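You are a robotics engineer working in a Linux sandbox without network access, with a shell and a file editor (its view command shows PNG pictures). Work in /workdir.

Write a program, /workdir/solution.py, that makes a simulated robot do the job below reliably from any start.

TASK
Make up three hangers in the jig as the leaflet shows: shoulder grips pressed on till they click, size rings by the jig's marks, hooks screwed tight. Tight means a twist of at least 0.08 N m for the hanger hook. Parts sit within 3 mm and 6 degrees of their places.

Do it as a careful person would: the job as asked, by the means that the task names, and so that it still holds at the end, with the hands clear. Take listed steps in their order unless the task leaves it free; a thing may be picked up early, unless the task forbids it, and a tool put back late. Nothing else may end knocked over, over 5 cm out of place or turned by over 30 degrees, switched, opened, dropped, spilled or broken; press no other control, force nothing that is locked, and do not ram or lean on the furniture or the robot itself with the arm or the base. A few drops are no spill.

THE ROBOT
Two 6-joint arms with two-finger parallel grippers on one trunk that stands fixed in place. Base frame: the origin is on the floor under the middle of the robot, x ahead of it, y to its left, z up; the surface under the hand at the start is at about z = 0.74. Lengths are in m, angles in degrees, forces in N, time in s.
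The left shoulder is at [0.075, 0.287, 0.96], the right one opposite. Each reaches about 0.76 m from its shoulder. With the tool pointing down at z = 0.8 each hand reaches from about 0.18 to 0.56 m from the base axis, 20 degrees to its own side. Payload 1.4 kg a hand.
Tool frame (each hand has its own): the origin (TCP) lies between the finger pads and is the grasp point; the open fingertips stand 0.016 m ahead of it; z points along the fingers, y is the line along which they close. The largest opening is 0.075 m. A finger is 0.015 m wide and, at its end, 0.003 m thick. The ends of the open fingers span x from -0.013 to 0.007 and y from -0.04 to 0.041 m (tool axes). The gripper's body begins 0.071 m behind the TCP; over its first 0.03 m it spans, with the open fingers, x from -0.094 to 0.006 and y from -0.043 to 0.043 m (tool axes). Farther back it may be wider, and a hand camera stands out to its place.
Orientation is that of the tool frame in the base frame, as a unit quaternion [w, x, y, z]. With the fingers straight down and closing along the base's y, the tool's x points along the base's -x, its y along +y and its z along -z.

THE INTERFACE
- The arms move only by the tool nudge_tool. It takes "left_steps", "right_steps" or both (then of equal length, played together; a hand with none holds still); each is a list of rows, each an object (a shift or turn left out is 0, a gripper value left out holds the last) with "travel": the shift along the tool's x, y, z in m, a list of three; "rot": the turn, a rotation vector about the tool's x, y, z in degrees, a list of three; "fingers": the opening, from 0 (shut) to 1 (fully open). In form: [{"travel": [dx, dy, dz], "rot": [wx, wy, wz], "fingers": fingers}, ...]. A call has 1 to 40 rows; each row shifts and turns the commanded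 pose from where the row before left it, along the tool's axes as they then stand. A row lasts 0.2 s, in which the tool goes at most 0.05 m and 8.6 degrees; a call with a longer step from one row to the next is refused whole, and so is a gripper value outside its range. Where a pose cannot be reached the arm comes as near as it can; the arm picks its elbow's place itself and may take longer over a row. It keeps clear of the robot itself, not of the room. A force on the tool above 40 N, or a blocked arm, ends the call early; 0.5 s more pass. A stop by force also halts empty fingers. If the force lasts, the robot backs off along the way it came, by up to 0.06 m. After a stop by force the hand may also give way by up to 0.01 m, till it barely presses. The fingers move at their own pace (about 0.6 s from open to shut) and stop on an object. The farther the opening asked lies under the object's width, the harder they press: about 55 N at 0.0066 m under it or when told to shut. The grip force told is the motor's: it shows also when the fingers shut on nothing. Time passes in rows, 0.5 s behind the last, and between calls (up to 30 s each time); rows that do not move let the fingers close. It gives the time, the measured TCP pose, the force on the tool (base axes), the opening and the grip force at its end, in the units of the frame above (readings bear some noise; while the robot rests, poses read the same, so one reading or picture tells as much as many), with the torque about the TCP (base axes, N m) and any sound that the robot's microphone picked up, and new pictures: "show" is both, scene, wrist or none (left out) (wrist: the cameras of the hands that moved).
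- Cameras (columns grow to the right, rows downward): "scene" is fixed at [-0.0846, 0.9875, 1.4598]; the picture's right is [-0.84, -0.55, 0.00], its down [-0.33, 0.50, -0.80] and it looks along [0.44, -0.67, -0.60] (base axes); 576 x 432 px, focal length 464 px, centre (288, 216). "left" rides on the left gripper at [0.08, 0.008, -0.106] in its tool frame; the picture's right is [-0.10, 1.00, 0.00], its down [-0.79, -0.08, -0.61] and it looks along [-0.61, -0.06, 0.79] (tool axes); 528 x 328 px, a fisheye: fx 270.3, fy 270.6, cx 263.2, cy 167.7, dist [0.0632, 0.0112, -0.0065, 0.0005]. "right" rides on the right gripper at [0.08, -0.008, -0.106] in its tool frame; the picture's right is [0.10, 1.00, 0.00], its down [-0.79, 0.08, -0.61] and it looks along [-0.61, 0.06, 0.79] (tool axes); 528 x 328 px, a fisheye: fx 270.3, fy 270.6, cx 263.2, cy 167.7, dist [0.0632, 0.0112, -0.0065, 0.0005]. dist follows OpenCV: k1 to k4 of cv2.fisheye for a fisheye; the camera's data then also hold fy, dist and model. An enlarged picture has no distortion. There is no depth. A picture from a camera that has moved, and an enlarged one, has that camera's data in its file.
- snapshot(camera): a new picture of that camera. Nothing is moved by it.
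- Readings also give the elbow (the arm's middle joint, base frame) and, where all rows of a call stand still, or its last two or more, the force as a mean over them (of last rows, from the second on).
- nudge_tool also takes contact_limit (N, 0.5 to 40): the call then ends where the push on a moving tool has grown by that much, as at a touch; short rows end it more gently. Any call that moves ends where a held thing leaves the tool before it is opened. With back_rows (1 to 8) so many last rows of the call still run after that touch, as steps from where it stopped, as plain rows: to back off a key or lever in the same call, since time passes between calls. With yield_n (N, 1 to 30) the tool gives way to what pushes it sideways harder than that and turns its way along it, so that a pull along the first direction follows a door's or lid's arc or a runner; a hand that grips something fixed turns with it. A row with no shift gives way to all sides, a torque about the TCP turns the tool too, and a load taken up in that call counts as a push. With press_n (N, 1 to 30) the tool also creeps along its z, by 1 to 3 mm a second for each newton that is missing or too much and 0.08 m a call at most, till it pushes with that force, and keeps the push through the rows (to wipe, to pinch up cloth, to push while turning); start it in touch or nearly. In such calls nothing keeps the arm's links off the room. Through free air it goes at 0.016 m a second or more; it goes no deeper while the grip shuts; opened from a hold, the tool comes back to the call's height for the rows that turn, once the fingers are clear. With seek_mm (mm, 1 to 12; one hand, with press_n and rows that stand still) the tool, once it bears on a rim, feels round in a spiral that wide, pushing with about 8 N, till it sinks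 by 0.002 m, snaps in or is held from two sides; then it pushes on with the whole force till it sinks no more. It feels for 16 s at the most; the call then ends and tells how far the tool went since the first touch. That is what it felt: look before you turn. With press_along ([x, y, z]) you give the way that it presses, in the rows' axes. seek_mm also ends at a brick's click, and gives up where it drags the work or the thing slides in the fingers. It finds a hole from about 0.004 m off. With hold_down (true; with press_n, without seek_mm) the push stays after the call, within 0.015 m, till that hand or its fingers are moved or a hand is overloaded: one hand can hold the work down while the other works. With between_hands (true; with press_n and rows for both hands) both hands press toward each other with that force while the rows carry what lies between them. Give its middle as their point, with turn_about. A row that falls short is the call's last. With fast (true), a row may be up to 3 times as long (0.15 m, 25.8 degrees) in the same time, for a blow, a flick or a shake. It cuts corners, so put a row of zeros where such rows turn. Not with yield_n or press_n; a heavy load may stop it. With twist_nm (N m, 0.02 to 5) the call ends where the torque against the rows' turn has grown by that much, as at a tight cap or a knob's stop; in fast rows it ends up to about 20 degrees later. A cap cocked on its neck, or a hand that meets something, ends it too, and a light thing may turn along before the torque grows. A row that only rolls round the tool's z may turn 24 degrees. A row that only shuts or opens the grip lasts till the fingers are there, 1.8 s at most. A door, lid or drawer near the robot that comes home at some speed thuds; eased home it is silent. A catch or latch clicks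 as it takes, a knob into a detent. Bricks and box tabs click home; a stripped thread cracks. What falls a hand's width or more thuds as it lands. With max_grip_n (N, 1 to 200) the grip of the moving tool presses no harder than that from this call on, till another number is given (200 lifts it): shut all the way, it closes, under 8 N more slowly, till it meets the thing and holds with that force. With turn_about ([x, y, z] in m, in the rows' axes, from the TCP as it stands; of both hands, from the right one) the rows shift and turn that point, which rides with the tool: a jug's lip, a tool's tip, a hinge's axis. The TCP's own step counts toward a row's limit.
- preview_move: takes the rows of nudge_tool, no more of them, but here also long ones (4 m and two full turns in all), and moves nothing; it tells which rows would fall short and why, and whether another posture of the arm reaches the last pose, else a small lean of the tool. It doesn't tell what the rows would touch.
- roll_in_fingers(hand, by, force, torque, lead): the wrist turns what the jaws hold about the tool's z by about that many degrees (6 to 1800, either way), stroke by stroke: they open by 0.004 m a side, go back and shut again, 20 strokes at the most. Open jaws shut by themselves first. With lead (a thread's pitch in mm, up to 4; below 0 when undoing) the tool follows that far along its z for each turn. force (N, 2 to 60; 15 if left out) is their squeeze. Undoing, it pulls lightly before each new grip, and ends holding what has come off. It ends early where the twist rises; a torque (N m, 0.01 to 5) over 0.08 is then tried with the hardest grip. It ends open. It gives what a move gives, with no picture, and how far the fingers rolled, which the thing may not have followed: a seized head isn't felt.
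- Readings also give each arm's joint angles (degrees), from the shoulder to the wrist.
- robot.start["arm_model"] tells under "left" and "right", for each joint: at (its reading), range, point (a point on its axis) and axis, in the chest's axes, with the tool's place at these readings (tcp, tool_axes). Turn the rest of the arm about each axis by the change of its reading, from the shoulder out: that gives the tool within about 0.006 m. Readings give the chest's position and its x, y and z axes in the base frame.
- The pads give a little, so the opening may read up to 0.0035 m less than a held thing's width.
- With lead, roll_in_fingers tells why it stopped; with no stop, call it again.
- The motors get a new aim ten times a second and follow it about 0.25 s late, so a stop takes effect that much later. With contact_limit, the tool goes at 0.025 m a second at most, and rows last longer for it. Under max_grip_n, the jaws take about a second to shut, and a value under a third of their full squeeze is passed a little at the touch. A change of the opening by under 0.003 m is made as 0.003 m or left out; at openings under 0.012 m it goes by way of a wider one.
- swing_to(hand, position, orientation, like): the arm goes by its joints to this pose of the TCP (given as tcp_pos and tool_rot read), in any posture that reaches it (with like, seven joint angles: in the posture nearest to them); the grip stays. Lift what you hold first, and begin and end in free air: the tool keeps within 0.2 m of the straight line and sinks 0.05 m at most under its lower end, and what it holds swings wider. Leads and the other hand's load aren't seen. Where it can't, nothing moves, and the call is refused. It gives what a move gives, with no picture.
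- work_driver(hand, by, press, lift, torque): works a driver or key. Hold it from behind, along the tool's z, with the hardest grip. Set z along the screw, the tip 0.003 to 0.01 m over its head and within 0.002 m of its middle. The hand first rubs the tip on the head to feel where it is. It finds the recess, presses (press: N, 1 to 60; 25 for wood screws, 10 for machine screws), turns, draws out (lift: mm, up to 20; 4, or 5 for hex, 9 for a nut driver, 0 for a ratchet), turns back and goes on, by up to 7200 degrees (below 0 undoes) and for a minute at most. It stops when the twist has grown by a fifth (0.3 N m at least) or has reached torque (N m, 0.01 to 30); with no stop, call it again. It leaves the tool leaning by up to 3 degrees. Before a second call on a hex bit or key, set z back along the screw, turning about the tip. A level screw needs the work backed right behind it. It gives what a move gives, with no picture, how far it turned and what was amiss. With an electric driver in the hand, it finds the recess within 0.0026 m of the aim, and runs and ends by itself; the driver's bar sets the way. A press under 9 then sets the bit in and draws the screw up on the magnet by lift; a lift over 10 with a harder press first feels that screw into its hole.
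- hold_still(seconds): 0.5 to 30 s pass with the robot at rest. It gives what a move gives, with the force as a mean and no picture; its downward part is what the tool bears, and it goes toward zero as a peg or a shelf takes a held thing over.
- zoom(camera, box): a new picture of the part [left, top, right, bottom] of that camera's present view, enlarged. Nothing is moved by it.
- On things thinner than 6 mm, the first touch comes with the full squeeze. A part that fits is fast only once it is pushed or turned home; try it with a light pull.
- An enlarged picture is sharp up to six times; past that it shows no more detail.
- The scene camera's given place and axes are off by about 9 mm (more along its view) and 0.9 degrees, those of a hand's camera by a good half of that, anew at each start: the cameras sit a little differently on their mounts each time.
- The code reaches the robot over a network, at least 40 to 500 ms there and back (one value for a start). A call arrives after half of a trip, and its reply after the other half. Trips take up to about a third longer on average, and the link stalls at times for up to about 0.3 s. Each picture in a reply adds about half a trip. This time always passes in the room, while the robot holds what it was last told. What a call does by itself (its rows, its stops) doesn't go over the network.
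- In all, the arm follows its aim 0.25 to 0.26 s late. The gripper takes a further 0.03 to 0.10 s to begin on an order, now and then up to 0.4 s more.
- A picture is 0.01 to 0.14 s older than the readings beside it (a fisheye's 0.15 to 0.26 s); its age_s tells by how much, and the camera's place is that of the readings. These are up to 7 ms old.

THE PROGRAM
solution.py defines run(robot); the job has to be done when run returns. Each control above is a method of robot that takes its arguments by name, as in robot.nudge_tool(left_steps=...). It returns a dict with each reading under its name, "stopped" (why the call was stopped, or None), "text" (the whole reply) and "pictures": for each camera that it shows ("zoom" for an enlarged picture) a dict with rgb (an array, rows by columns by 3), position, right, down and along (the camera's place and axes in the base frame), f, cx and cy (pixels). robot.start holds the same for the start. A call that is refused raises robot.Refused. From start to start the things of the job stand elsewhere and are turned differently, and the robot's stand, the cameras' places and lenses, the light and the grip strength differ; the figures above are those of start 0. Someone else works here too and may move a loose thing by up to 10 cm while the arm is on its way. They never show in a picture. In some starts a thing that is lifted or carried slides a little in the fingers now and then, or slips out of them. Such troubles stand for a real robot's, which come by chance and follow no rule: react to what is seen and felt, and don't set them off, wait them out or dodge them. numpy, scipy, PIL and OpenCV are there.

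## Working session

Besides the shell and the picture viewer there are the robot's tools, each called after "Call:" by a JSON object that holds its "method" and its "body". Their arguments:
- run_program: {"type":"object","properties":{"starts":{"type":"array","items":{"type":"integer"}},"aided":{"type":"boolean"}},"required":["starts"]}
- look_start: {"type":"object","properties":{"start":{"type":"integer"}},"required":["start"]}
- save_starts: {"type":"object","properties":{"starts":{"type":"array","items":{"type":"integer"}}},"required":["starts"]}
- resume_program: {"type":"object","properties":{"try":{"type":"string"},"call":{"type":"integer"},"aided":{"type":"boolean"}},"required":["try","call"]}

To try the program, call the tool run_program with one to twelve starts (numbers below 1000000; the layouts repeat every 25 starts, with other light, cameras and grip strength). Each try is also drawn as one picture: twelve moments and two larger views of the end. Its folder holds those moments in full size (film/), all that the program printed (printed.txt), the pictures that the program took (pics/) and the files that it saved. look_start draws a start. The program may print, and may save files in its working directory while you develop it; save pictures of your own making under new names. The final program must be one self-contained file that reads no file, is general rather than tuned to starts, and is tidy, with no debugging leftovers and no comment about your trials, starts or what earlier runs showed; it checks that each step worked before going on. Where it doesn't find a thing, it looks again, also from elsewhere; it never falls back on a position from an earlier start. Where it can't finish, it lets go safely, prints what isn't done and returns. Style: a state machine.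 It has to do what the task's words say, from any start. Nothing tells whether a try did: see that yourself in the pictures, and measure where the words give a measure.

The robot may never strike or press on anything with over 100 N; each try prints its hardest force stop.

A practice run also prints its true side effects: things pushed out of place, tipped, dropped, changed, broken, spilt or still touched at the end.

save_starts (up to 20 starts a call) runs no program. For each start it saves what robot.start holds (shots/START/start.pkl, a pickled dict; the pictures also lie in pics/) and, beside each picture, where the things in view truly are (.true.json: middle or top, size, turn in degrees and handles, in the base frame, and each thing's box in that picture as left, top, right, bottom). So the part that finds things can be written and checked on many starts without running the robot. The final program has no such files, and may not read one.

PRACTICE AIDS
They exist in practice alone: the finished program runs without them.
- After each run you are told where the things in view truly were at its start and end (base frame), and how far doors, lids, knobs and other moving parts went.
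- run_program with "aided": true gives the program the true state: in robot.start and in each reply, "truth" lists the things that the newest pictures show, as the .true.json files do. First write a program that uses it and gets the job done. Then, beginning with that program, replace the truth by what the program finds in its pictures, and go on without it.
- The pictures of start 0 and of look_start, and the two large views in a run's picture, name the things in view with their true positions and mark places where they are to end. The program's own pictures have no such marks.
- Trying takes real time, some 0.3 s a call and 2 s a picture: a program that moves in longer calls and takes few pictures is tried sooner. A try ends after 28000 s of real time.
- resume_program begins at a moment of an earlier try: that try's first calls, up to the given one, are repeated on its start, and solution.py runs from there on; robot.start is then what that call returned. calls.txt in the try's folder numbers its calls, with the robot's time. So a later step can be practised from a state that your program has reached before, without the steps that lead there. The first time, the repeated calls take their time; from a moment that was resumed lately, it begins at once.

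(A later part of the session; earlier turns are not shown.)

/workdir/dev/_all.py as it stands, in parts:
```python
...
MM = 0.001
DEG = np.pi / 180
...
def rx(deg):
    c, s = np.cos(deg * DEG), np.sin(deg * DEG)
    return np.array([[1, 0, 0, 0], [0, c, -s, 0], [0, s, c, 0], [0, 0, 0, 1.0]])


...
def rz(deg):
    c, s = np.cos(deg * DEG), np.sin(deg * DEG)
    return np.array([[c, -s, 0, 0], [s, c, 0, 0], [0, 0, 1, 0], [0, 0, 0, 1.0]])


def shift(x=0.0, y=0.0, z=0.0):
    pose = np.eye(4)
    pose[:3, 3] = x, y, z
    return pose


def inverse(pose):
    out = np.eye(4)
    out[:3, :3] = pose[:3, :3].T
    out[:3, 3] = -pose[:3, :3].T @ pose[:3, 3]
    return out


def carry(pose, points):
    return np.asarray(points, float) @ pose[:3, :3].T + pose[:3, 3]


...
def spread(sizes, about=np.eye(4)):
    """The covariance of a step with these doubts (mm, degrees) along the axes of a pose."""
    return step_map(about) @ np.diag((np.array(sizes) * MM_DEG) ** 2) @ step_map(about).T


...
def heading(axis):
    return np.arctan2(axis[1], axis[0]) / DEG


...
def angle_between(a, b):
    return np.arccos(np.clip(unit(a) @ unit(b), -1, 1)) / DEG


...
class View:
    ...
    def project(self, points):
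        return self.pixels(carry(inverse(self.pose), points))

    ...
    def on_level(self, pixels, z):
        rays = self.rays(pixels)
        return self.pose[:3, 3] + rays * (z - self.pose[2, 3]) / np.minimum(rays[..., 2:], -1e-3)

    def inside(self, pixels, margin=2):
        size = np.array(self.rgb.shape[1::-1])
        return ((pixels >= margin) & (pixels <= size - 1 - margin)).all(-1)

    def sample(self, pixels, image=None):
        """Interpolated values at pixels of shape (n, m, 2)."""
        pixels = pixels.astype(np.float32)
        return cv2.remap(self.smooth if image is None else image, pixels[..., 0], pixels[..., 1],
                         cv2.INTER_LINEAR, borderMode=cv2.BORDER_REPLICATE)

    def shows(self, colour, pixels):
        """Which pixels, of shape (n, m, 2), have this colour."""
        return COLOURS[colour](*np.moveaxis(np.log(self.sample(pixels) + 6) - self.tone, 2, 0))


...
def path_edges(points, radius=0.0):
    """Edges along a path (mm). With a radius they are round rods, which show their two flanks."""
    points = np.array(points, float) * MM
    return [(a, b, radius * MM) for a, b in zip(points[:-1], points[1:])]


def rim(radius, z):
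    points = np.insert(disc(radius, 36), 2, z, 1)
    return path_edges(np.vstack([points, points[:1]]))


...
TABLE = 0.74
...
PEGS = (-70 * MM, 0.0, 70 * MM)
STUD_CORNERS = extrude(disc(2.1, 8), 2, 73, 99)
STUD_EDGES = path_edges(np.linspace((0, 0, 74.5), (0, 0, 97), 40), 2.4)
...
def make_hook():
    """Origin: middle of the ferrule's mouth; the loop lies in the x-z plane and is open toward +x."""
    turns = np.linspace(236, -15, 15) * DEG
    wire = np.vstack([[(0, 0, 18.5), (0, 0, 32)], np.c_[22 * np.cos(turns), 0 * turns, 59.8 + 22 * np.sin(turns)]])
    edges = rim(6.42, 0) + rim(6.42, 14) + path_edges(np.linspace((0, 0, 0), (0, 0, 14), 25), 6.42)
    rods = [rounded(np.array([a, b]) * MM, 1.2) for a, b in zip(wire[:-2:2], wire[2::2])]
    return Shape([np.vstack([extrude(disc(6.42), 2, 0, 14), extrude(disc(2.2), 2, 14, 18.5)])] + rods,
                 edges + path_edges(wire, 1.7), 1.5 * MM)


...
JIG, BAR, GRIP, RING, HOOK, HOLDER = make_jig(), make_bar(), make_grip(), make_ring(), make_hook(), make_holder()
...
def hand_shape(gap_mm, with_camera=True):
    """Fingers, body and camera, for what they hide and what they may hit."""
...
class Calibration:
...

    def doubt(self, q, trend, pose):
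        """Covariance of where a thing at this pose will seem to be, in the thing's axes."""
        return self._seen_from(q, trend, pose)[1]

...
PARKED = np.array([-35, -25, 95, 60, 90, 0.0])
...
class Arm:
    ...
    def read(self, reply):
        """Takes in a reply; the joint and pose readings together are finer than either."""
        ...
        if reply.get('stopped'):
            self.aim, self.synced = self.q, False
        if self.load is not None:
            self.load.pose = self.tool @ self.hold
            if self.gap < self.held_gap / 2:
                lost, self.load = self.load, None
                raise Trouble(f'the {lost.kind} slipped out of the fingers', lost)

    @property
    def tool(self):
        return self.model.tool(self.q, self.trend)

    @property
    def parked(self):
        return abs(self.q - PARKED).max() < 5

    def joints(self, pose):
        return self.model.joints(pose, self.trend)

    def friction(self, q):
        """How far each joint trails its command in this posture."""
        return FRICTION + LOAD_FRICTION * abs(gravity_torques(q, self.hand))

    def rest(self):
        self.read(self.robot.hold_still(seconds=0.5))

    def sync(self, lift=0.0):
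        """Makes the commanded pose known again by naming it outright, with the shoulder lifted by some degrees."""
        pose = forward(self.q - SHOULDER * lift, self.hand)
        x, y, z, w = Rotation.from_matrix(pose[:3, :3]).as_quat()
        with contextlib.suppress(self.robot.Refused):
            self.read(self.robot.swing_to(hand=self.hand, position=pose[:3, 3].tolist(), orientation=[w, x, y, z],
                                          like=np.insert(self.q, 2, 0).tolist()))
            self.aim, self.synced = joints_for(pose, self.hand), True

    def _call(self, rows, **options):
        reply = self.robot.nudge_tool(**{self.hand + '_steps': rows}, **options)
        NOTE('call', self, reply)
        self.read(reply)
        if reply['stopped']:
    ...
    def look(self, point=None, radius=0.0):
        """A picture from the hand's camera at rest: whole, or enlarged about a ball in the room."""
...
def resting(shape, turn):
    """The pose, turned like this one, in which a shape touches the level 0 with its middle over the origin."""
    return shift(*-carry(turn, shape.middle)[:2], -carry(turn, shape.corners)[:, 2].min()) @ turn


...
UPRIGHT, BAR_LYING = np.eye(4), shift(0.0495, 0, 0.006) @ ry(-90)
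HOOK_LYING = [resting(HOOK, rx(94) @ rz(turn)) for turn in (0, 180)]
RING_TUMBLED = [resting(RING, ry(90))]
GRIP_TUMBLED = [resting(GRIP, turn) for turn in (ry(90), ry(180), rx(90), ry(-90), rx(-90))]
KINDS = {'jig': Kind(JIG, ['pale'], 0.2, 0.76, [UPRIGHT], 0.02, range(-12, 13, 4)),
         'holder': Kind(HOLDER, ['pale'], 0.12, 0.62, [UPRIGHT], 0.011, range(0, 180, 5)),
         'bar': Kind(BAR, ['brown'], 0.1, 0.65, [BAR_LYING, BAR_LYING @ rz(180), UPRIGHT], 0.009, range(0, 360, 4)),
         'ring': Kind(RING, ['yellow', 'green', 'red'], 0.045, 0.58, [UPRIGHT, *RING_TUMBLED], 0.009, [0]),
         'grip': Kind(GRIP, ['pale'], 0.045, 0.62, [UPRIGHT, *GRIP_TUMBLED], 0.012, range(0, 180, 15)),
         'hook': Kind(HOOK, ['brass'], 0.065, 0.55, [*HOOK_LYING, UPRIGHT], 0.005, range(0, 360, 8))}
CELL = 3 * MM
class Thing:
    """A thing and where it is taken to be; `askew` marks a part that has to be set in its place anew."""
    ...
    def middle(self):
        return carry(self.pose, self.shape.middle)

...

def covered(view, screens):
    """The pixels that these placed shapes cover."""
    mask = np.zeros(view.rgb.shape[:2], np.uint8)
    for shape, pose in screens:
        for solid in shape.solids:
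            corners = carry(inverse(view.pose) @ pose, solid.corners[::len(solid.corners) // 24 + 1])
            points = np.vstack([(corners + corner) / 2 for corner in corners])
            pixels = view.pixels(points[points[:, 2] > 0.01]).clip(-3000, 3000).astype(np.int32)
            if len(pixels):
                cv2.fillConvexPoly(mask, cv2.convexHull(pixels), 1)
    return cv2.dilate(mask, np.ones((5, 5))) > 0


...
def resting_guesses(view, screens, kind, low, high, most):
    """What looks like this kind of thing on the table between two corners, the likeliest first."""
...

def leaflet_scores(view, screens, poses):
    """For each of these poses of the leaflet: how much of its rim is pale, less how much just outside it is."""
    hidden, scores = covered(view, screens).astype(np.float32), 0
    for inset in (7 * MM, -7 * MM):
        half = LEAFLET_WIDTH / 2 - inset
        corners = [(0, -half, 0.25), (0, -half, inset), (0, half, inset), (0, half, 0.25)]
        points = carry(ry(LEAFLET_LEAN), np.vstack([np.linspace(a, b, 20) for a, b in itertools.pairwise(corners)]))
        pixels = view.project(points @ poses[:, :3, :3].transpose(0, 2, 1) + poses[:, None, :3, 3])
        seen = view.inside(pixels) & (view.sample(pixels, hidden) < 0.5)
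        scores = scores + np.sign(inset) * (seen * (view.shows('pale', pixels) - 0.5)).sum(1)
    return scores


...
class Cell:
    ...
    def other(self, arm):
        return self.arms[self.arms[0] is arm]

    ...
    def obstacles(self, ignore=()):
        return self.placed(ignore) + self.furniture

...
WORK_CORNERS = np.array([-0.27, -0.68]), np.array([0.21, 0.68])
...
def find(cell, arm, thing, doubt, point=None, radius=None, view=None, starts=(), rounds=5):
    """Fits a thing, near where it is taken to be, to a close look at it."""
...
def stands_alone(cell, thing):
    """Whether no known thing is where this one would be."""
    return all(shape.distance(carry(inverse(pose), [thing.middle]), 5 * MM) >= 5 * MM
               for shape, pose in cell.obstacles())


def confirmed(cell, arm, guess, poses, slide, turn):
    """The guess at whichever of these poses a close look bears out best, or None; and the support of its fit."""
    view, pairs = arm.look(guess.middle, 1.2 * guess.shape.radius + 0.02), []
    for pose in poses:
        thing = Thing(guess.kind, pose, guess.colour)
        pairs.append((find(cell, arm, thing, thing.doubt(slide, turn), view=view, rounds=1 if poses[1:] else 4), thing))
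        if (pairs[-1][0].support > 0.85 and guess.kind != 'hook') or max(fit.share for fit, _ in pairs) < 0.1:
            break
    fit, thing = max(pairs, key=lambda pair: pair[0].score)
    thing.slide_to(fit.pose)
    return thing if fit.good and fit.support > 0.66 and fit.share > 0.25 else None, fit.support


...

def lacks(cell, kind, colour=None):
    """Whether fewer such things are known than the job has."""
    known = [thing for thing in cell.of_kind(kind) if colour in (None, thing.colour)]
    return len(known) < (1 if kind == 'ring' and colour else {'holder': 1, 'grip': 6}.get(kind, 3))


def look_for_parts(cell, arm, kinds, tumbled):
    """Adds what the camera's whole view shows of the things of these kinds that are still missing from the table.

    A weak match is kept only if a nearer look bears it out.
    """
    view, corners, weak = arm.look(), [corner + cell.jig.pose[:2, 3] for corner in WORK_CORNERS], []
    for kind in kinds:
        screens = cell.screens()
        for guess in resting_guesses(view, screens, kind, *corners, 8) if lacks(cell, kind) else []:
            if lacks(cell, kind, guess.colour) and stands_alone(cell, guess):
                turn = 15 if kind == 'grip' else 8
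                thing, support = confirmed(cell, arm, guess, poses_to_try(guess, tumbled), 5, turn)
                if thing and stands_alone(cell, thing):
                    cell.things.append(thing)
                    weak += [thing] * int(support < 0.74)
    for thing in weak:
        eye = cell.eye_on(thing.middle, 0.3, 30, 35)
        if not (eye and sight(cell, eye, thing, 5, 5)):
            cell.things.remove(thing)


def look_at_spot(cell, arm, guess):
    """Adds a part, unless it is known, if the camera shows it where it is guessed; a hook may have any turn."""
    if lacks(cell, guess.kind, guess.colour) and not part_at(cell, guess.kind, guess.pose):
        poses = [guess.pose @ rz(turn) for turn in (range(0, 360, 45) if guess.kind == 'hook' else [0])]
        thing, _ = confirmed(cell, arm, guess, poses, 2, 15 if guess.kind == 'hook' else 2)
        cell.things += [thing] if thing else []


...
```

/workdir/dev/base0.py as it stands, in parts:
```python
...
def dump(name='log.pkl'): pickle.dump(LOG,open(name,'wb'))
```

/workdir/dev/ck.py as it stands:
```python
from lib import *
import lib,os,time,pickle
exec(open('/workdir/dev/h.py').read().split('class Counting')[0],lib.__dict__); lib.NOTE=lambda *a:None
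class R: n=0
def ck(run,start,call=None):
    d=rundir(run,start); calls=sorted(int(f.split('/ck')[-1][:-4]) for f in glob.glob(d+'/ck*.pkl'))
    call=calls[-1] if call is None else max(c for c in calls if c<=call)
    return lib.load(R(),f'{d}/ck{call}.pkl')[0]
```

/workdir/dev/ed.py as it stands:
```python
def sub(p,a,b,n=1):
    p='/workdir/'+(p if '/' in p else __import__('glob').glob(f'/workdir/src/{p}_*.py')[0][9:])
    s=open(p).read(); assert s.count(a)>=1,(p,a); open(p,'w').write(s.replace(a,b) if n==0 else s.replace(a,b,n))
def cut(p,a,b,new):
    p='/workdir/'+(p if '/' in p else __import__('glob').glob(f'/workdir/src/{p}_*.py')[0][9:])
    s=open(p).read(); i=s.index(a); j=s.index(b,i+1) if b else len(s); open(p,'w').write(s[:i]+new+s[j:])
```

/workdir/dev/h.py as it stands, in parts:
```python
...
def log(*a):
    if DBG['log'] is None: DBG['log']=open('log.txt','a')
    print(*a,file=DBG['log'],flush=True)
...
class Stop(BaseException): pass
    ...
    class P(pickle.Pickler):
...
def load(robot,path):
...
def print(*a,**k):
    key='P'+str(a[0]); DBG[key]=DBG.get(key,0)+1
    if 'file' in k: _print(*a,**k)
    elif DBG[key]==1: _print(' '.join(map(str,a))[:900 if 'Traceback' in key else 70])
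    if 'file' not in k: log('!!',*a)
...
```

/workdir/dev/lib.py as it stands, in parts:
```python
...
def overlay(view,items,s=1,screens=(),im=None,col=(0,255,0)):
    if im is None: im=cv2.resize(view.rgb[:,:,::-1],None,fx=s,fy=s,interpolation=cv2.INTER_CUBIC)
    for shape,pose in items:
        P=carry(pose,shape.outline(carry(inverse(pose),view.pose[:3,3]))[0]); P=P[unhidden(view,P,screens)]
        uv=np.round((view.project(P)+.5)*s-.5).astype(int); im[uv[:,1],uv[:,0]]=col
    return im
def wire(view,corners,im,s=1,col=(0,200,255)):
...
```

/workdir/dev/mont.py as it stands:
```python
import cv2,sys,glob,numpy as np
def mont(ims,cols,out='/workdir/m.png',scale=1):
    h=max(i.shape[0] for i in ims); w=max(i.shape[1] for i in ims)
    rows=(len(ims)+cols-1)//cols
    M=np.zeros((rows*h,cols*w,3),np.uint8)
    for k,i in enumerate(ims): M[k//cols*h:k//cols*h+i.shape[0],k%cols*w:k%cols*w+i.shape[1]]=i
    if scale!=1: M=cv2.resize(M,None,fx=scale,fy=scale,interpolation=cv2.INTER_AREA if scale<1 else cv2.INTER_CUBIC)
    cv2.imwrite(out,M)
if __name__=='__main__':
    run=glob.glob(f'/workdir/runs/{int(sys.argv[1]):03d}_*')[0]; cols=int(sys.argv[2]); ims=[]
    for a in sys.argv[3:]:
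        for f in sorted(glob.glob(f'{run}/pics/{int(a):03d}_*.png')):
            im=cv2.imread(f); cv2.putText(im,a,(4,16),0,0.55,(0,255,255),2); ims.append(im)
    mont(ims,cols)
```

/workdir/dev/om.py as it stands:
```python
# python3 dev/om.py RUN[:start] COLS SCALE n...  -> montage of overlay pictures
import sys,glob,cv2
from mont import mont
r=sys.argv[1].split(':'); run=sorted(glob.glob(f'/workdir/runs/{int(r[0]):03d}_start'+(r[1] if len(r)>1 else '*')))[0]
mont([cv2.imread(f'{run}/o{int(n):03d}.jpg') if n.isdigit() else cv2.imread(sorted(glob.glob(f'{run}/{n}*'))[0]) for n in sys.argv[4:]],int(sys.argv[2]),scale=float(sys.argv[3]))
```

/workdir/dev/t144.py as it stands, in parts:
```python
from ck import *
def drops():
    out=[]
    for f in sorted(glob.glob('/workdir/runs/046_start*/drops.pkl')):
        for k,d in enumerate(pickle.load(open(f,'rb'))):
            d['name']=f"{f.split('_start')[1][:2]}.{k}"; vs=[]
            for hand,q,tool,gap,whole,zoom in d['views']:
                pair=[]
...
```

View /workdir/m.png

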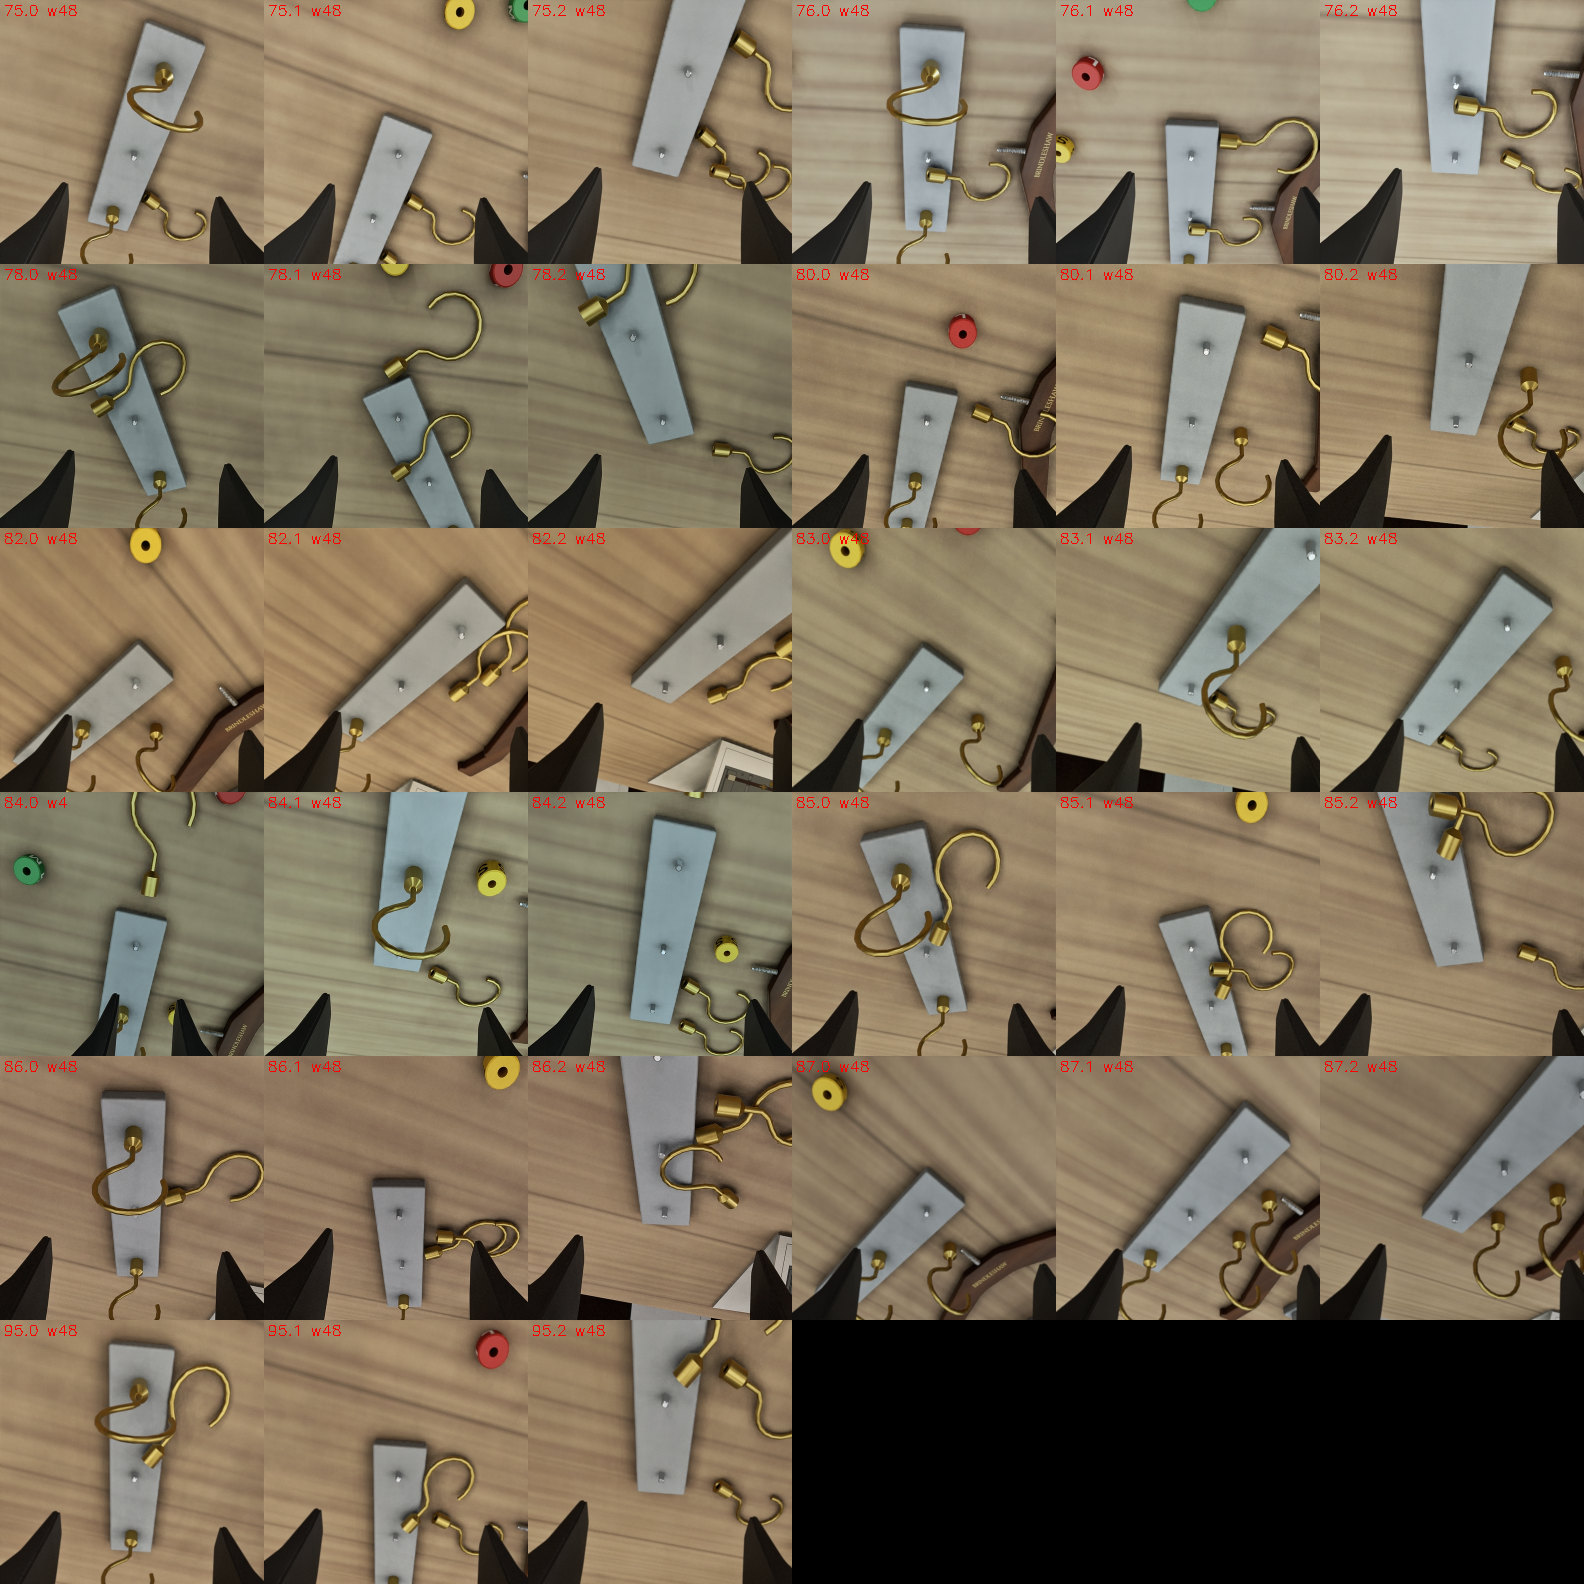

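```bash
cd /workdir/dev && cat > t145.py <<'E'
from ck import *
import lib,re,collections
res=collections.defaultdict(list)
for d in sorted(glob.glob('/workdir/runs/04[245]_start*')):
    L=open(d+'/log.txt').read().split('\n')
    for i,l in enumerate(L):
        m=re.match(r'PICK call (\d+).*\] hook at (\S+) (\S+) (\w+) w(\d+) (\w+) tilt (\S+)',l)
        if not m: continue
        g=next((x for x in L[i+1:i+9] if x.startswith('  gap')),None)
        if not g: continue
        cks=sorted(int(f.split('/ck')[-1][:-4]) for f in glob.glob(d+'/ck*.pkl')); nxt=[c for c in cks if c>int(m[1])][0]
        job=lib.load(R(),f'{d}/ck{nxt}.pkl')[0]; gp=job.transfer.grasp.pose
        slope=abs(np.degrees(np.arcsin(gp[2,1]))); tilt=angle_between(gp[:3,2],[0,0,-1])
        star=next((x for x in L[i+1:i+10] if 'hook*' in x),'')
        res[(m[5],round(slope),round(tilt),round(gp[1,2]/abs(gp[1,2]+1e-9)))].append(g.split()[1])
for k in sorted(res): print(k,' '.join(res[k]))
E
python3 t145.py; cd ..; grep -n "did not get the hook" -B4 runs/045_start80/log.txt | head -3; python3 dev/om.py 045:80 4 0.6 524 526 529 538; cp m.png m0.png; python3 dev/om.py 046:88 3 0.6 77 78 79
```

```text
('4', 0, 10, 0) 2.8 2.9
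('4', 0, 50, 0) 2.9 2.8 2.9
('4', 0, 60, 0) 2.9
('48', 0, 20, -1) 46.5
('48', 0, 30, -1) 46.5 46.5
('48', 0, 40, -1) 46.2 46.2
('48', 0, 50, -1) 46.5 46.6 46.2 46.5 46.2 46.5
('48', 0, 60, -1) 46.4 46.4 46.5 46.4 46.2 46.4
('48', 0, 67, -1) 46.4 46.4 46.3 46.2
('48', 20, 22, -1) 44.5 44.7 44.6
('48', 20, 28, -1) 44.6
('48', 20, 36, -1) 44.9 44.8
('48', 20, 44, -1) 44.9
('48', 20, 53, -1) 44.6 44.7
('48', 25, 63, -1) 2.9 44.6 3.5
('48', 25, 70, -1) 45.1 45.2 44.6 44.4 45.4 45.1 45.4 45.2
('48', 40, 40, 0) 46.4 46.3 46.4
('48', 40, 41, -1) 46.3 46.4 46.2 46.2 46.3
('48', 40, 44, -1) 46.4 46.5 46.2 46.4 46.3 46.2 46.3
('48', 40, 48, -1) 46.5 46.2 46.2 46.0 46.2 46.2 46.2 46.4 46.2
('48', 40, 54, -1) 46.4 46.2 46.1 46.4 46.3 46.2 46.1 46.2 46.4 46.2 46.3 46.3
('48', 40, 54, 1) 43.7
('48', 40, 61, -1) 46.5 46.2 46.2 46.2 46.3 46.3 46.2 46.2 46.2 46.4 46.2 46.3 46.2 46.2 46.2
('48', 40, 61, 1) 39.7
('48', 40, 67, -1) 46.4 46.4 46.3 46.2 46.2 46.2
790-  o524 c1379 r hook 0.87/184/0.97/0 | 1.1 0.7 -0.2 0.1 -0.1 0.9
791-  o525 c1382 r hook 0.90/229/0.99/1 | -0.6 1.0 -0.3 0.0 0.1 -1.5
792-  o526 c1385 r hook 0.91/226/0.99/2 | 0.1 0.7 -0.6 -0.6 1.2 0.1
```

View /workdir/m0.png

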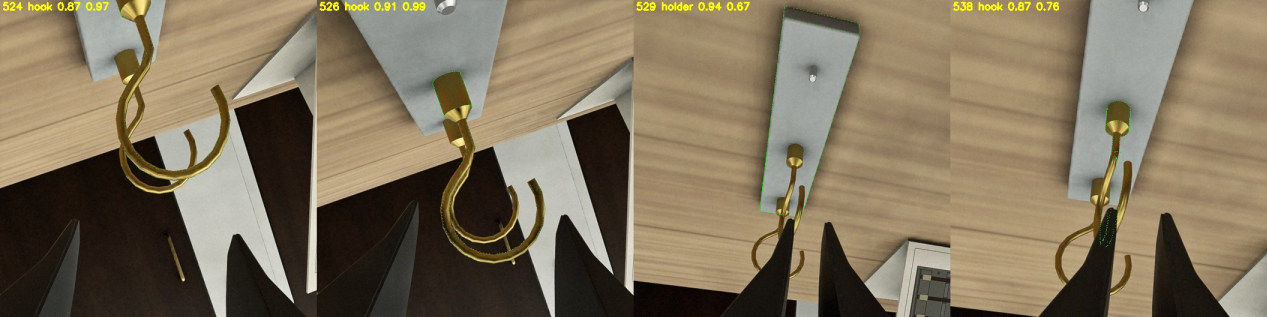

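```bash
cd /workdir/dev && cat > t146.py <<'E'
from t144 import *
D={d['name']:d for d in drops()}; ims=[]
for n,k in (('75.0',0),('76.0',1),('78.0',0),('82.0',0),('83.1',2),('84.0',0)):
    v=D[n]['views'][k][4]; r,c=np.indices(v.rgb.shape[:2]); m=v.shows('brass',np.dstack([c,r]))
    ims.append(np.hstack([v.rgb[:,:,::-1],np.dstack([m*255]*3).astype(np.uint8)]))
cv2.imwrite('/workdir/m.png',cv2.resize(np.vstack([np.hstack(ims[i:i+2]) for i in (0,2,4)]),None,fx=.8,fy=.8,interpolation=cv2.INTER_AREA))
E
python3 t146.py
```

```text
(no output)
```

View /workdir/m.png

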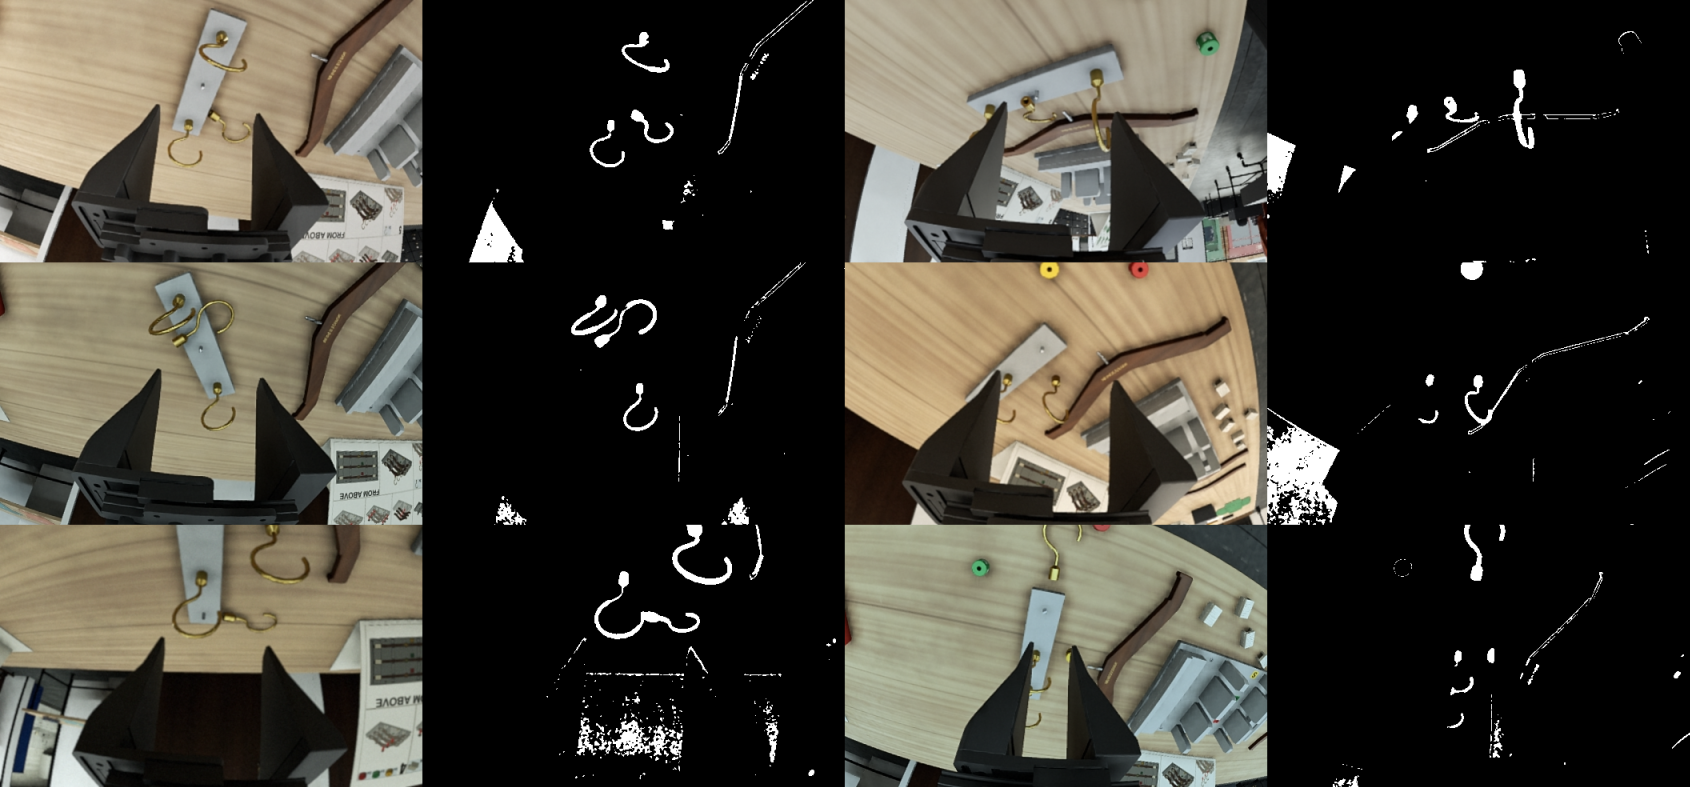

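```bash
cd /workdir/dev && sed -n 30,110p ../src/a_geometry.py | grep -n "^def \|\"\"\"" ; grep -n "def spread" -A5 ../src/a_geometry.py; grep -n "def raised" -A3 ../src/a_geometry.py; grep -n "def aimed" -A5 ../src/a_geometry.py; grep -n "def strain" -A12 ../src/a_geometry.py;  grep -n "def cheapest" -A5 ../src/a_geometry.py; grep -n "JOINT_LOW" ../src/a_geometry.py
```

```text
1:def ry(deg):
6:def rz(deg):
11:def shift(x=0.0, y=0.0, z=0.0):
17:def inverse(pose):
24:def carry(pose, points):
28:def from_step(step):
29:    """Pose of a step: a shift (m) and a rotation vector (rad)."""
35:def step_between(a, b):
36:    """The step that leads from pose a to pose b, in the axes of a."""
41:def step_map(pose):
42:    """Turns a small step in a pose's axes into the same motion in its parent's axes."""
47:def raised(pose, height):
51:def spread(sizes, about=np.eye(4)):
52:    """The covariance of a step with these doubts (mm, degrees) along the axes of a pose."""
56:def aimed(azimuth, tilt):
57:    """Tool axes: fingers down, then leaning out toward the azimuth with the camera trailing."""
61:def heading(axis):
65:def wrap(deg, period=360):
69:def angle_between(a, b):
73:def cheapest(costs, most):
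74:    """Indices of the lowest finite costs, in rising order."""
80:def spread(sizes, about=np.eye(4)):
81-    """The covariance of a step with these doubts (mm, degrees) along the axes of a pose."""
82-    return step_map(about) @ np.diag((np.array(sizes) * MM_DEG) ** 2) @ step_map(about).T
83-
84-
85-def aimed(azimuth, tilt):
76:def raised(pose, height):
77-    return shift(z=height) @ pose
78-
79-
85:def aimed(azimuth, tilt):
86-    """Tool axes: fingers down, then leaning out toward the azimuth with the camera trailing."""
87-    return rz(azimuth) @ ry(180 - tilt)
88-
89-
90-def heading(axis):
162:def strain(q):
163-    """How awkward a posture is: 0 is easy, infinite is out of reach or at a joint's end."""
164-    room = np.minimum(q - JOINT_LOW, JOINT_HIGH - q)
165-    room[..., 4] = 0.6 * room[..., 4]
166-    cost = (np.clip(1 - room / 40, 0, 1) ** 2).sum(-1) + (np.maximum(54 - q[..., 2], 0) / 13) ** 2
167-    return np.where((room.min(-1) > 5) & (q[..., 2] > 32), cost, np.inf)
168-
169-
170-def jacobian(q, hand, point=None):
171-    """Velocity (m) of a point that rides with the tool, and turn (rad), per degree of each joint."""
172-    links, s = link_poses(q, hand), SIDE[hand]
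173-    point = links[5][:3, 3] if point is None else point
174-    links[5] = links[5] @ shift(-HAND_OFF)
102:def cheapest(costs, most):
103-    """Indices of the lowest finite costs, in rising order."""
104-    order = np.argsort(costs)[:most]
105-    return order[np.isfinite(costs[order])]
106-
107-
111:JOINT_LOW = np.array([-148, -88, 2, -88, 2, -118.0])
164:    room = np.minimum(q - JOINT_LOW, JOINT_HIGH - q)
```

```bash
cd /workdir/dev && cat > e3.py <<'E'
from ed import *
sub('c','''STUD_CORNERS =''','''LOOP_ANGLES = np.linspace(236, -15, 15) * DEG
HOOK_WIRE = np.array([(0, 0, 18.5), (0, 0, 32)] + [(22 * np.cos(a), 0, 59.8 + 22 * np.sin(a)) for a in LOOP_ANGLES])
FERRULE_MIDDLE = np.array([0, 0, 7.5 * MM])
STUD_CORNERS =''')
cut('c','    turns = np.linspace(236','    edges = rim(6.42, 0)','')
sub('c','zip(wire[:-2:2], wire[2::2])','itertools.pairwise(HOOK_WIRE[::2])')
sub('c','path_edges(wire, 1.7)','path_edges(HOOK_WIRE, 1.7)')
sub('f','''HOOK_LYING = [resting(HOOK, rx(94) @ rz(turn)) for turn in (0, 180)]
''','''HOOK_LYING = [resting(HOOK, rx(94) @ rz(turn)) for turn in (0, 180)]
HOOK_PROPPED = [resting(HOOK, rx(pitch) @ rz(turn)) for pitch in (83, 103) for turn in (0, 180)]
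''')
sub('f',"[*HOOK_LYING, UPRIGHT], 0.005, range(0, 360, 8))}","[*HOOK_LYING, UPRIGHT], 0.005, range(0, 360, 4))}")
cut('f','    def doubt(self','def covered(','''    @property
    def fallen(self):
        """Whether this is a hook that lies, which it may do at a slant."""
        return self.kind == 'hook' and self.stance is not UPRIGHT

    def foot(self):
        """The thing's lowest point."""
        corners = carry(self.pose, self.shape.corners)
        return corners[corners[:, 2].argmin()]

    def doubt(self, slide, turn):
        """Covariance, in the thing's axes, of a slide (mm) and a turn (degrees) on what it rests on."""
        lean = 5 if self.fallen else 1.5 if self.kind == 'hook' else 0.4
        about = self.foot() if self.fallen else self.pose[:3, 3]
        return spread([slide, slide, 0.4, lean, lean, turn], inverse(self.pose) @ shift(*about))

    def slide_to(self, pose):
        """Takes on just that part of a new pose that is a slide and a turn on a level, or a fallen hook's slant."""
        floor = self.foot()[2]
        self.pose = pose if self.fallen else rz(heading(pose[:3, :3] @ self.pose[0, :3])) @ self.pose
        self.pose = shift(*(carry(pose, self.shape.middle) - self.middle)[:2], floor - self.foot()[2]) @ self.pose


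''')
sub('f','''def leaflet_scores(''','''def hook_guesses(view, screens, low, high):
    """Per patch of brass between two corners that is as thick as a ferrule: the hooks whose wire is on brass too."""
    pixels = np.dstack(np.indices(view.rgb.shape[:2])[::-1])
    hidden = covered(view, [(shape, pose) for shape, pose in screens if shape not in (HOLDER, JIG)])
    brass = (view.shows('brass', pixels) & ~hidden).astype(np.uint8)
    depth, off = (cv2.distanceTransform(mask, cv2.DIST_L2, 5) for mask in (brass, 1 - brass))
    off = np.where(hidden, 2, off.clip(max=5) - 0.5 * depth.clip(max=2)).astype(np.float32)
    places = view.on_level(pixels, TABLE + FERRULE_MIDDLE[2])
    depth = depth * np.linalg.norm(places - view.pose[:3, 3], axis=2) / view.focal[0]
    depth[((places[..., :2] < low) | (places[..., :2] > high)).any(-1)] = 0
    turns, groups = np.array([rz(turn) for turn in KINDS['hook'].turns]), []
    for _ in range(12):
        peak, choices = np.unravel_index(depth.argmax(), depth.shape), []
        if depth[peak] < 3.5 * MM:
            break
        depth[np.linalg.norm(places - places[peak], axis=2) < 14 * MM] = 0
        for stance in (UPRIGHT, *HOOK_LYING, *HOOK_PROPPED):
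            ferrule = carry(stance, FERRULE_MIDDLE)
            poses = shift(*view.on_level(pixels[peak], TABLE + ferrule[2])) @ turns @ shift(*-ferrule) @ stance
            misses = view.sample(view.project(carry_each(poses, HOOK_WIRE * MM)), off).mean(1)
            choices.append((misses.min(), Thing('hook', poses[misses.argmin()])))
        groups.append(sorted(choices, key=lambda choice: choice[0])[:4])
    return [[hook for _, hook in group] for group in sorted(groups, key=lambda group: group[0][0]) if group[0][0] < 1.2]


def leaflet_scores(''')
sub('f',"view.project(points @ poses[:, :3, :3].transpose(0, 2, 1) + poses[:, None, :3, 3])","view.project(carry_each(poses, points))")
sub('a','''def from_step(''','''def carry_each(poses, points):
    return points @ poses[:, :3, :3].transpose(0, 2, 1) + poses[:, None, :3, 3]


def from_step(''')
cut('g','def confirmed(','def lacks(','''def confirmed(cell, arm, guesses, slide, turn):
    """Whichever of these guesses at one thing a close look bears out best, or None; and the support of its fit."""
    view, pairs = arm.look(guesses[0].middle, 1.2 * guesses[0].shape.radius + 0.02), []
    for thing in guesses:
        fit = find(cell, arm, thing, thing.doubt(slide, turn), view=view, rounds=1 if guesses[1:] else 4)
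        pairs.append((fit, thing))
        if (fit.support > 0.85 and thing.kind != 'hook') or max(fit.share for fit, _ in pairs) < 0.1:
            break
    fit, thing = max(pairs, key=lambda pair: pair[0].score)
    thing.slide_to(fit.pose)
    return thing if fit.good and fit.support > 0.66 and fit.share > 0.25 else None, fit.support


def guesses_in(view, screens, kind, corners, tumbled):
    """For each thing of a kind that a whole view seems to show: guesses at it in the poses that it may have."""
    if kind == 'hook':
        return hook_guesses(view, screens, *corners)
    stances, turns, groups = KINDS[kind].stances, sorted(range(-180, 180, 15), key=abs), []
    for guess in resting_guesses(view, screens, kind, *corners, 8):
        poses = [guess.pose @ rz(turn) for turn in (turns[:12] if kind == 'grip' else [0])]
        if tumbled and kind in ('grip', 'ring'):
            poses += [guess.pose @ rz(turn) @ stance for turn in turns for stance in stances[1:4]]
        groups.append([Thing(kind, pose, guess.colour) for pose in poses])
    return groups


''')
cut('g','''        screens = cell.screens()
        for guess in resting''','''                if thing and stands''','''        for guesses in guesses_in(view, cell.screens(), kind, corners, tumbled) if lacks(cell, kind) else []:
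            if lacks(cell, kind, guesses[0].colour) and stands_alone(cell, guesses[0]):
                thing, support = confirmed(cell, arm, guesses, 5, 15 if kind == 'grip' else 8)
''')
cut('g','''        poses = [guess.pose @ rz(turn) for turn in (range(0, 360, 45)''','''        cell.things += [thing] if''','''        turns, doubt = (range(0, 360, 45), 15) if guess.kind == 'hook' else ([0], 2)
        thing, _ = confirmed(cell, arm, [Thing(guess.kind, guess.pose @ rz(t), guess.colour) for t in turns], 2, doubt)
''')
E
python3 e3.py; cat > t147.py <<'E'
from t144 import *
import lib,sys
from multiprocessing import Pool
D=drops()
def one(i):
    d=D[i]; s=int(d['name'][:2]); cell=ck(46,s).cell; outs=[]; txt=[]
    base=[Thing(k,p) for k,p in d['things'][1:]]
    for hand,q,tool,gap,whole,zoom in d['views']:
        arm=[a for a in cell.arms if a.hand==hand][0]; arm.q,arm.gap,arm.load=q,gap,None; cell.other(arm).q=PARKED; cell.things=list(base)
        screens=[(hand_shape(round(gap/MM),False),tool)]+cell.obstacles(); cell.screens=lambda ignore=():screens
        arm.look=lambda *a:zoom
        t=time.process_time(); groups=hook_guesses(whole,screens,*[c+cell.jig.pose[:2,3] for c in WORK_CORNERS]); t=time.process_time()-t
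        im=whole.rgb[:,:,::-1].copy(); im2=zoom.rgb[:,:,::-1].copy(); line=[]
        for g in groups:
            overlay(whole,[(HOOK,g[0].pose)],im=im,col=(255,0,0))
            if not zoom.inside(zoom.project(carry(g[0].pose,HOOK.corners))).all(): line.append('out'); continue
            thing,sup=confirmed(cell,arm,g,5,8)
            if thing:
                overlay(zoom,[(HOOK,thing.pose)],im=im2); line.append(f"[{sup:.2f} {thing.middle[0]:.3f} {thing.middle[1]:.3f} {thing.middle[2]:.3f} p{angle_between(thing.pose[:3,2],[0,0,1]):.0f} r{90-angle_between(thing.pose[:3,0],[0,0,1]):.0f}{'' if stands_alone(cell,thing) else ' NOTALONE'}]")
            else: line.append(f'no{sup:.2f}')
        txt.append(' '.join(line)); outs.append(np.hstack([im,cv2.resize(im2,(328,328),interpolation=cv2.INTER_AREA)]))
    return d['name']+' '+' | '.join(txt),outs
if __name__=='__main__':
    with Pool(2) as P: res=P.map(one,range(len(D)))
    for t,_ in res: print(t)
    pickle.dump({t[:4]:o for t,o in res},open('/tmp/o.pkl','wb'))
E
time python3 t147.py
```

```text
75.0 [0.92 0.537 -0.172 0.745 p92 r0] | [0.88 0.539 -0.171 0.745 p92 r-0] | out
75.1 out [0.87 0.456 -0.165 0.746 p92 r1] out out | [0.80 0.456 -0.165 0.745 p95 r-5] | [0.85 0.457 -0.166 0.744 p94 r-1]
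75.2 out [0.78 0.536 -0.173 0.745 p92 r3] out out [0.73 0.535 -0.173 0.745 p96 r0] | [0.78 0.551 -0.150 0.748 p100 r-1] [0.78 0.557 -0.142 0.747 p98 r-3] [0.74 0.538 -0.172 0.745 p95 r-2] out | out [0.76 0.535 -0.171 0.745 p92 r3] out out out
76.0 [0.89 0.623 -0.261 0.747 p99 r-1] |  | [0.90 0.617 -0.266 0.750 p102 r0]
76.1 [0.92 0.625 -0.262 0.748 p99 r-1] [0.89 0.510 -0.241 0.749 p86 r15] | [0.89 0.511 -0.241 0.749 p86 r20] | [0.87 0.510 -0.242 0.748 p87 r17] out
76.2 [0.88 0.622 -0.262 0.747 p99 r-1] [0.84 0.680 -0.220 0.747 p88 r8] no0.47 no0.50 | [0.76 0.682 -0.219 0.747 p89 r8] out | [0.89 0.616 -0.264 0.751 p104 r1] out
78.0 [0.86 0.455 -0.230 0.753 p106 r-9 NOTALONE] | [0.90 0.455 -0.229 0.751 p102 r-12 NOTALONE] | [0.75 0.458 -0.233 0.747 p98 r2 NOTALONE] [0.87 0.456 -0.231 0.752 p104 r-8 NOTALONE]
78.1 [0.87 0.368 -0.250 0.746 p91 r-0] [0.88 0.455 -0.230 0.751 p104 r-8 NOTALONE] | [0.85 0.368 -0.250 0.745 p93 r-2] [0.80 0.368 -0.250 0.745 p93 r1] [0.77 0.457 -0.230 0.753 p107 r-7 NOTALONE] | [0.79 0.463 -0.234 0.750 p103 r1 NOTALONE] [0.91 0.368 -0.250 0.744 p94 r1] [0.84 0.457 -0.231 0.751 p104 r-6 NOTALONE]
78.2 out | [0.84 0.557 -0.086 0.745 p92 r-0] out | out out
80.0 out [0.67 0.556 -0.122 0.781 p0 r0] out | [0.87 0.550 -0.118 0.752 p82 r-0 NOTALONE] | out
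80.1 [0.96 0.646 -0.138 0.781 p0 r0] out out out | [0.95 0.646 -0.138 0.781 p0 r0] out no0.47 | [0.96 0.646 -0.139 0.781 p0 r0] out
80.2 [0.94 0.645 -0.138 0.781 p0 r0] [0.75 0.713 -0.093 0.745 p93 r-2] no0.55 out no0.45 [0.75 0.715 -0.092 0.745 p93 r-3] out no0.53 | [0.74 0.716 -0.091 0.745 p93 r-4] no0.62 no0.63 [0.74 0.716 -0.092 0.745 p93 r-4] no0.54 no0.41 | out [0.93 0.646 -0.138 0.781 p0 r0] out no0.43 out [0.70 0.710 -0.092 0.748 p88 r-3]
82.0 out | [0.85 0.463 0.047 0.781 p0 r0] | [0.92 0.462 0.047 0.781 p0 r0]
82.1 out out out out | out [0.67 0.446 0.038 0.746 p90 r9] | [0.80 0.447 0.038 0.745 p92 r-4] [0.79 0.446 0.038 0.746 p92 r-5] out
82.2 out out out out out | [0.81 0.532 0.050 0.745 p95 r0] out out out | out out out out out
83.0 [0.91 0.516 -0.037 0.781 p0 r0] | [0.88 0.513 -0.037 0.781 p0 r0] | [0.92 0.512 -0.037 0.781 p0 r0]
83.1 out | out out | out
83.2 out out out out |  | [0.93 0.512 -0.037 0.781 p0 r0] no0.48 no0.65 no0.49 no0.41 out no0.42 no0.65 out
84.0 no0.52 out [0.88 0.404 -0.245 0.745 p92 r-5] | out | out
84.1 [0.91 0.668 -0.164 0.745 p92 r0] | [0.82 0.668 -0.164 0.745 p94 r-4] out [0.83 0.669 -0.162 0.745 p94 r-4] | out
84.2 out [0.91 0.613 -0.176 0.745 p92 r0] out | out [0.85 0.613 -0.175 0.745 p92 r0] [0.81 0.667 -0.165 0.745 p94 r-6] no0.65 no0.57 out | out out
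85.0 [0.87 0.503 -0.192 0.752 p106 r-3] no0.42 | [0.85 0.503 -0.193 0.751 p103 r-6] | [0.81 0.505 -0.197 0.747 p96 r-8] [0.79 0.504 -0.194 0.751 p104 r-6]
85.1 no0.53 [0.86 0.503 -0.190 0.750 p103 r-1] no0.65 | [0.81 0.503 -0.191 0.752 p105 r1] [0.83 0.514 -0.172 0.751 p105 r-2] | [0.83 0.503 -0.191 0.751 p105 r-1] [0.83 0.515 -0.174 0.751 p105 r-0] no0.63
85.2 out out out out | out out | out out
86.0 out | [0.90 0.558 -0.137 0.745 p95 r0] | [0.90 0.555 -0.138 0.744 p94 r1]
86.1 [0.79 0.557 -0.138 0.745 p93 r1] [0.79 0.546 -0.128 0.745 p94 r-5] no0.39 [0.66 0.527 -0.107 0.751 p104 r0] out no0.56 | [0.81 0.558 -0.137 0.745 p93 r4] [0.82 0.546 -0.126 0.745 p93 r-3] no0.39 no0.55 | out out out
86.2 out out [0.91 0.611 -0.155 0.752 p82 r-6] out no0.28 [0.87 0.544 -0.129 0.746 p96 r-3] | out out out out out out | no0.61 [0.92 0.612 -0.154 0.753 p81 r-6] out no0.37 out no0.51
87.0 [0.89 0.460 0.035 0.781 p0 r0] | [0.84 0.459 0.034 0.781 p0 r0] | [0.92 0.459 0.035 0.781 p0 r0] no0.46
87.1 [0.89 0.459 0.035 0.781 p0 r0] [0.89 0.511 0.048 0.781 p0 r0] no0.29 | [0.85 0.511 0.048 0.781 p0 r0] [0.76 0.460 0.036 0.781 p0 r0] [0.85 0.511 0.049 0.781 p0 r0] | [0.91 0.459 0.035 0.781 p0 r0] [0.90 0.511 0.048 0.781 p0 r0] no0.35 no0.35 no0.40 no0.38 no0.38 no0.49
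87.2 [0.95 0.569 0.031 0.781 p0 r0] out out | [0.90 0.569 0.032 0.781 p0 r0] out | [0.90 0.567 0.032 0.781 p0 r0] out out no0.36 no0.37 out no0.31
95.0 [0.73 0.501 -0.195 0.746 p97 r-2] | [0.79 0.500 -0.197 0.751 p103 r-8] | [0.81 0.500 -0.199 0.751 p105 r-5]
95.1 [0.83 0.501 -0.197 0.750 p103 r-2] [0.91 0.539 -0.150 0.746 p92 r1] no0.61 | [0.77 0.502 -0.196 0.748 p100 r-5] [0.80 0.541 -0.150 0.745 p95 r1] | out [0.73 0.505 -0.200 0.746 p96 r-0] out [0.83 0.502 -0.200 0.752 p103 r-10]
95.2 out [0.84 0.644 -0.118 0.745 p92 r0] out | out [0.76 0.644 -0.118 0.745 p94 r-3] out | out [0.82 0.539 -0.151 0.744 p94 r-1]
real	1m38.172s
user	2m59.839s
sys	0m4.390s
```

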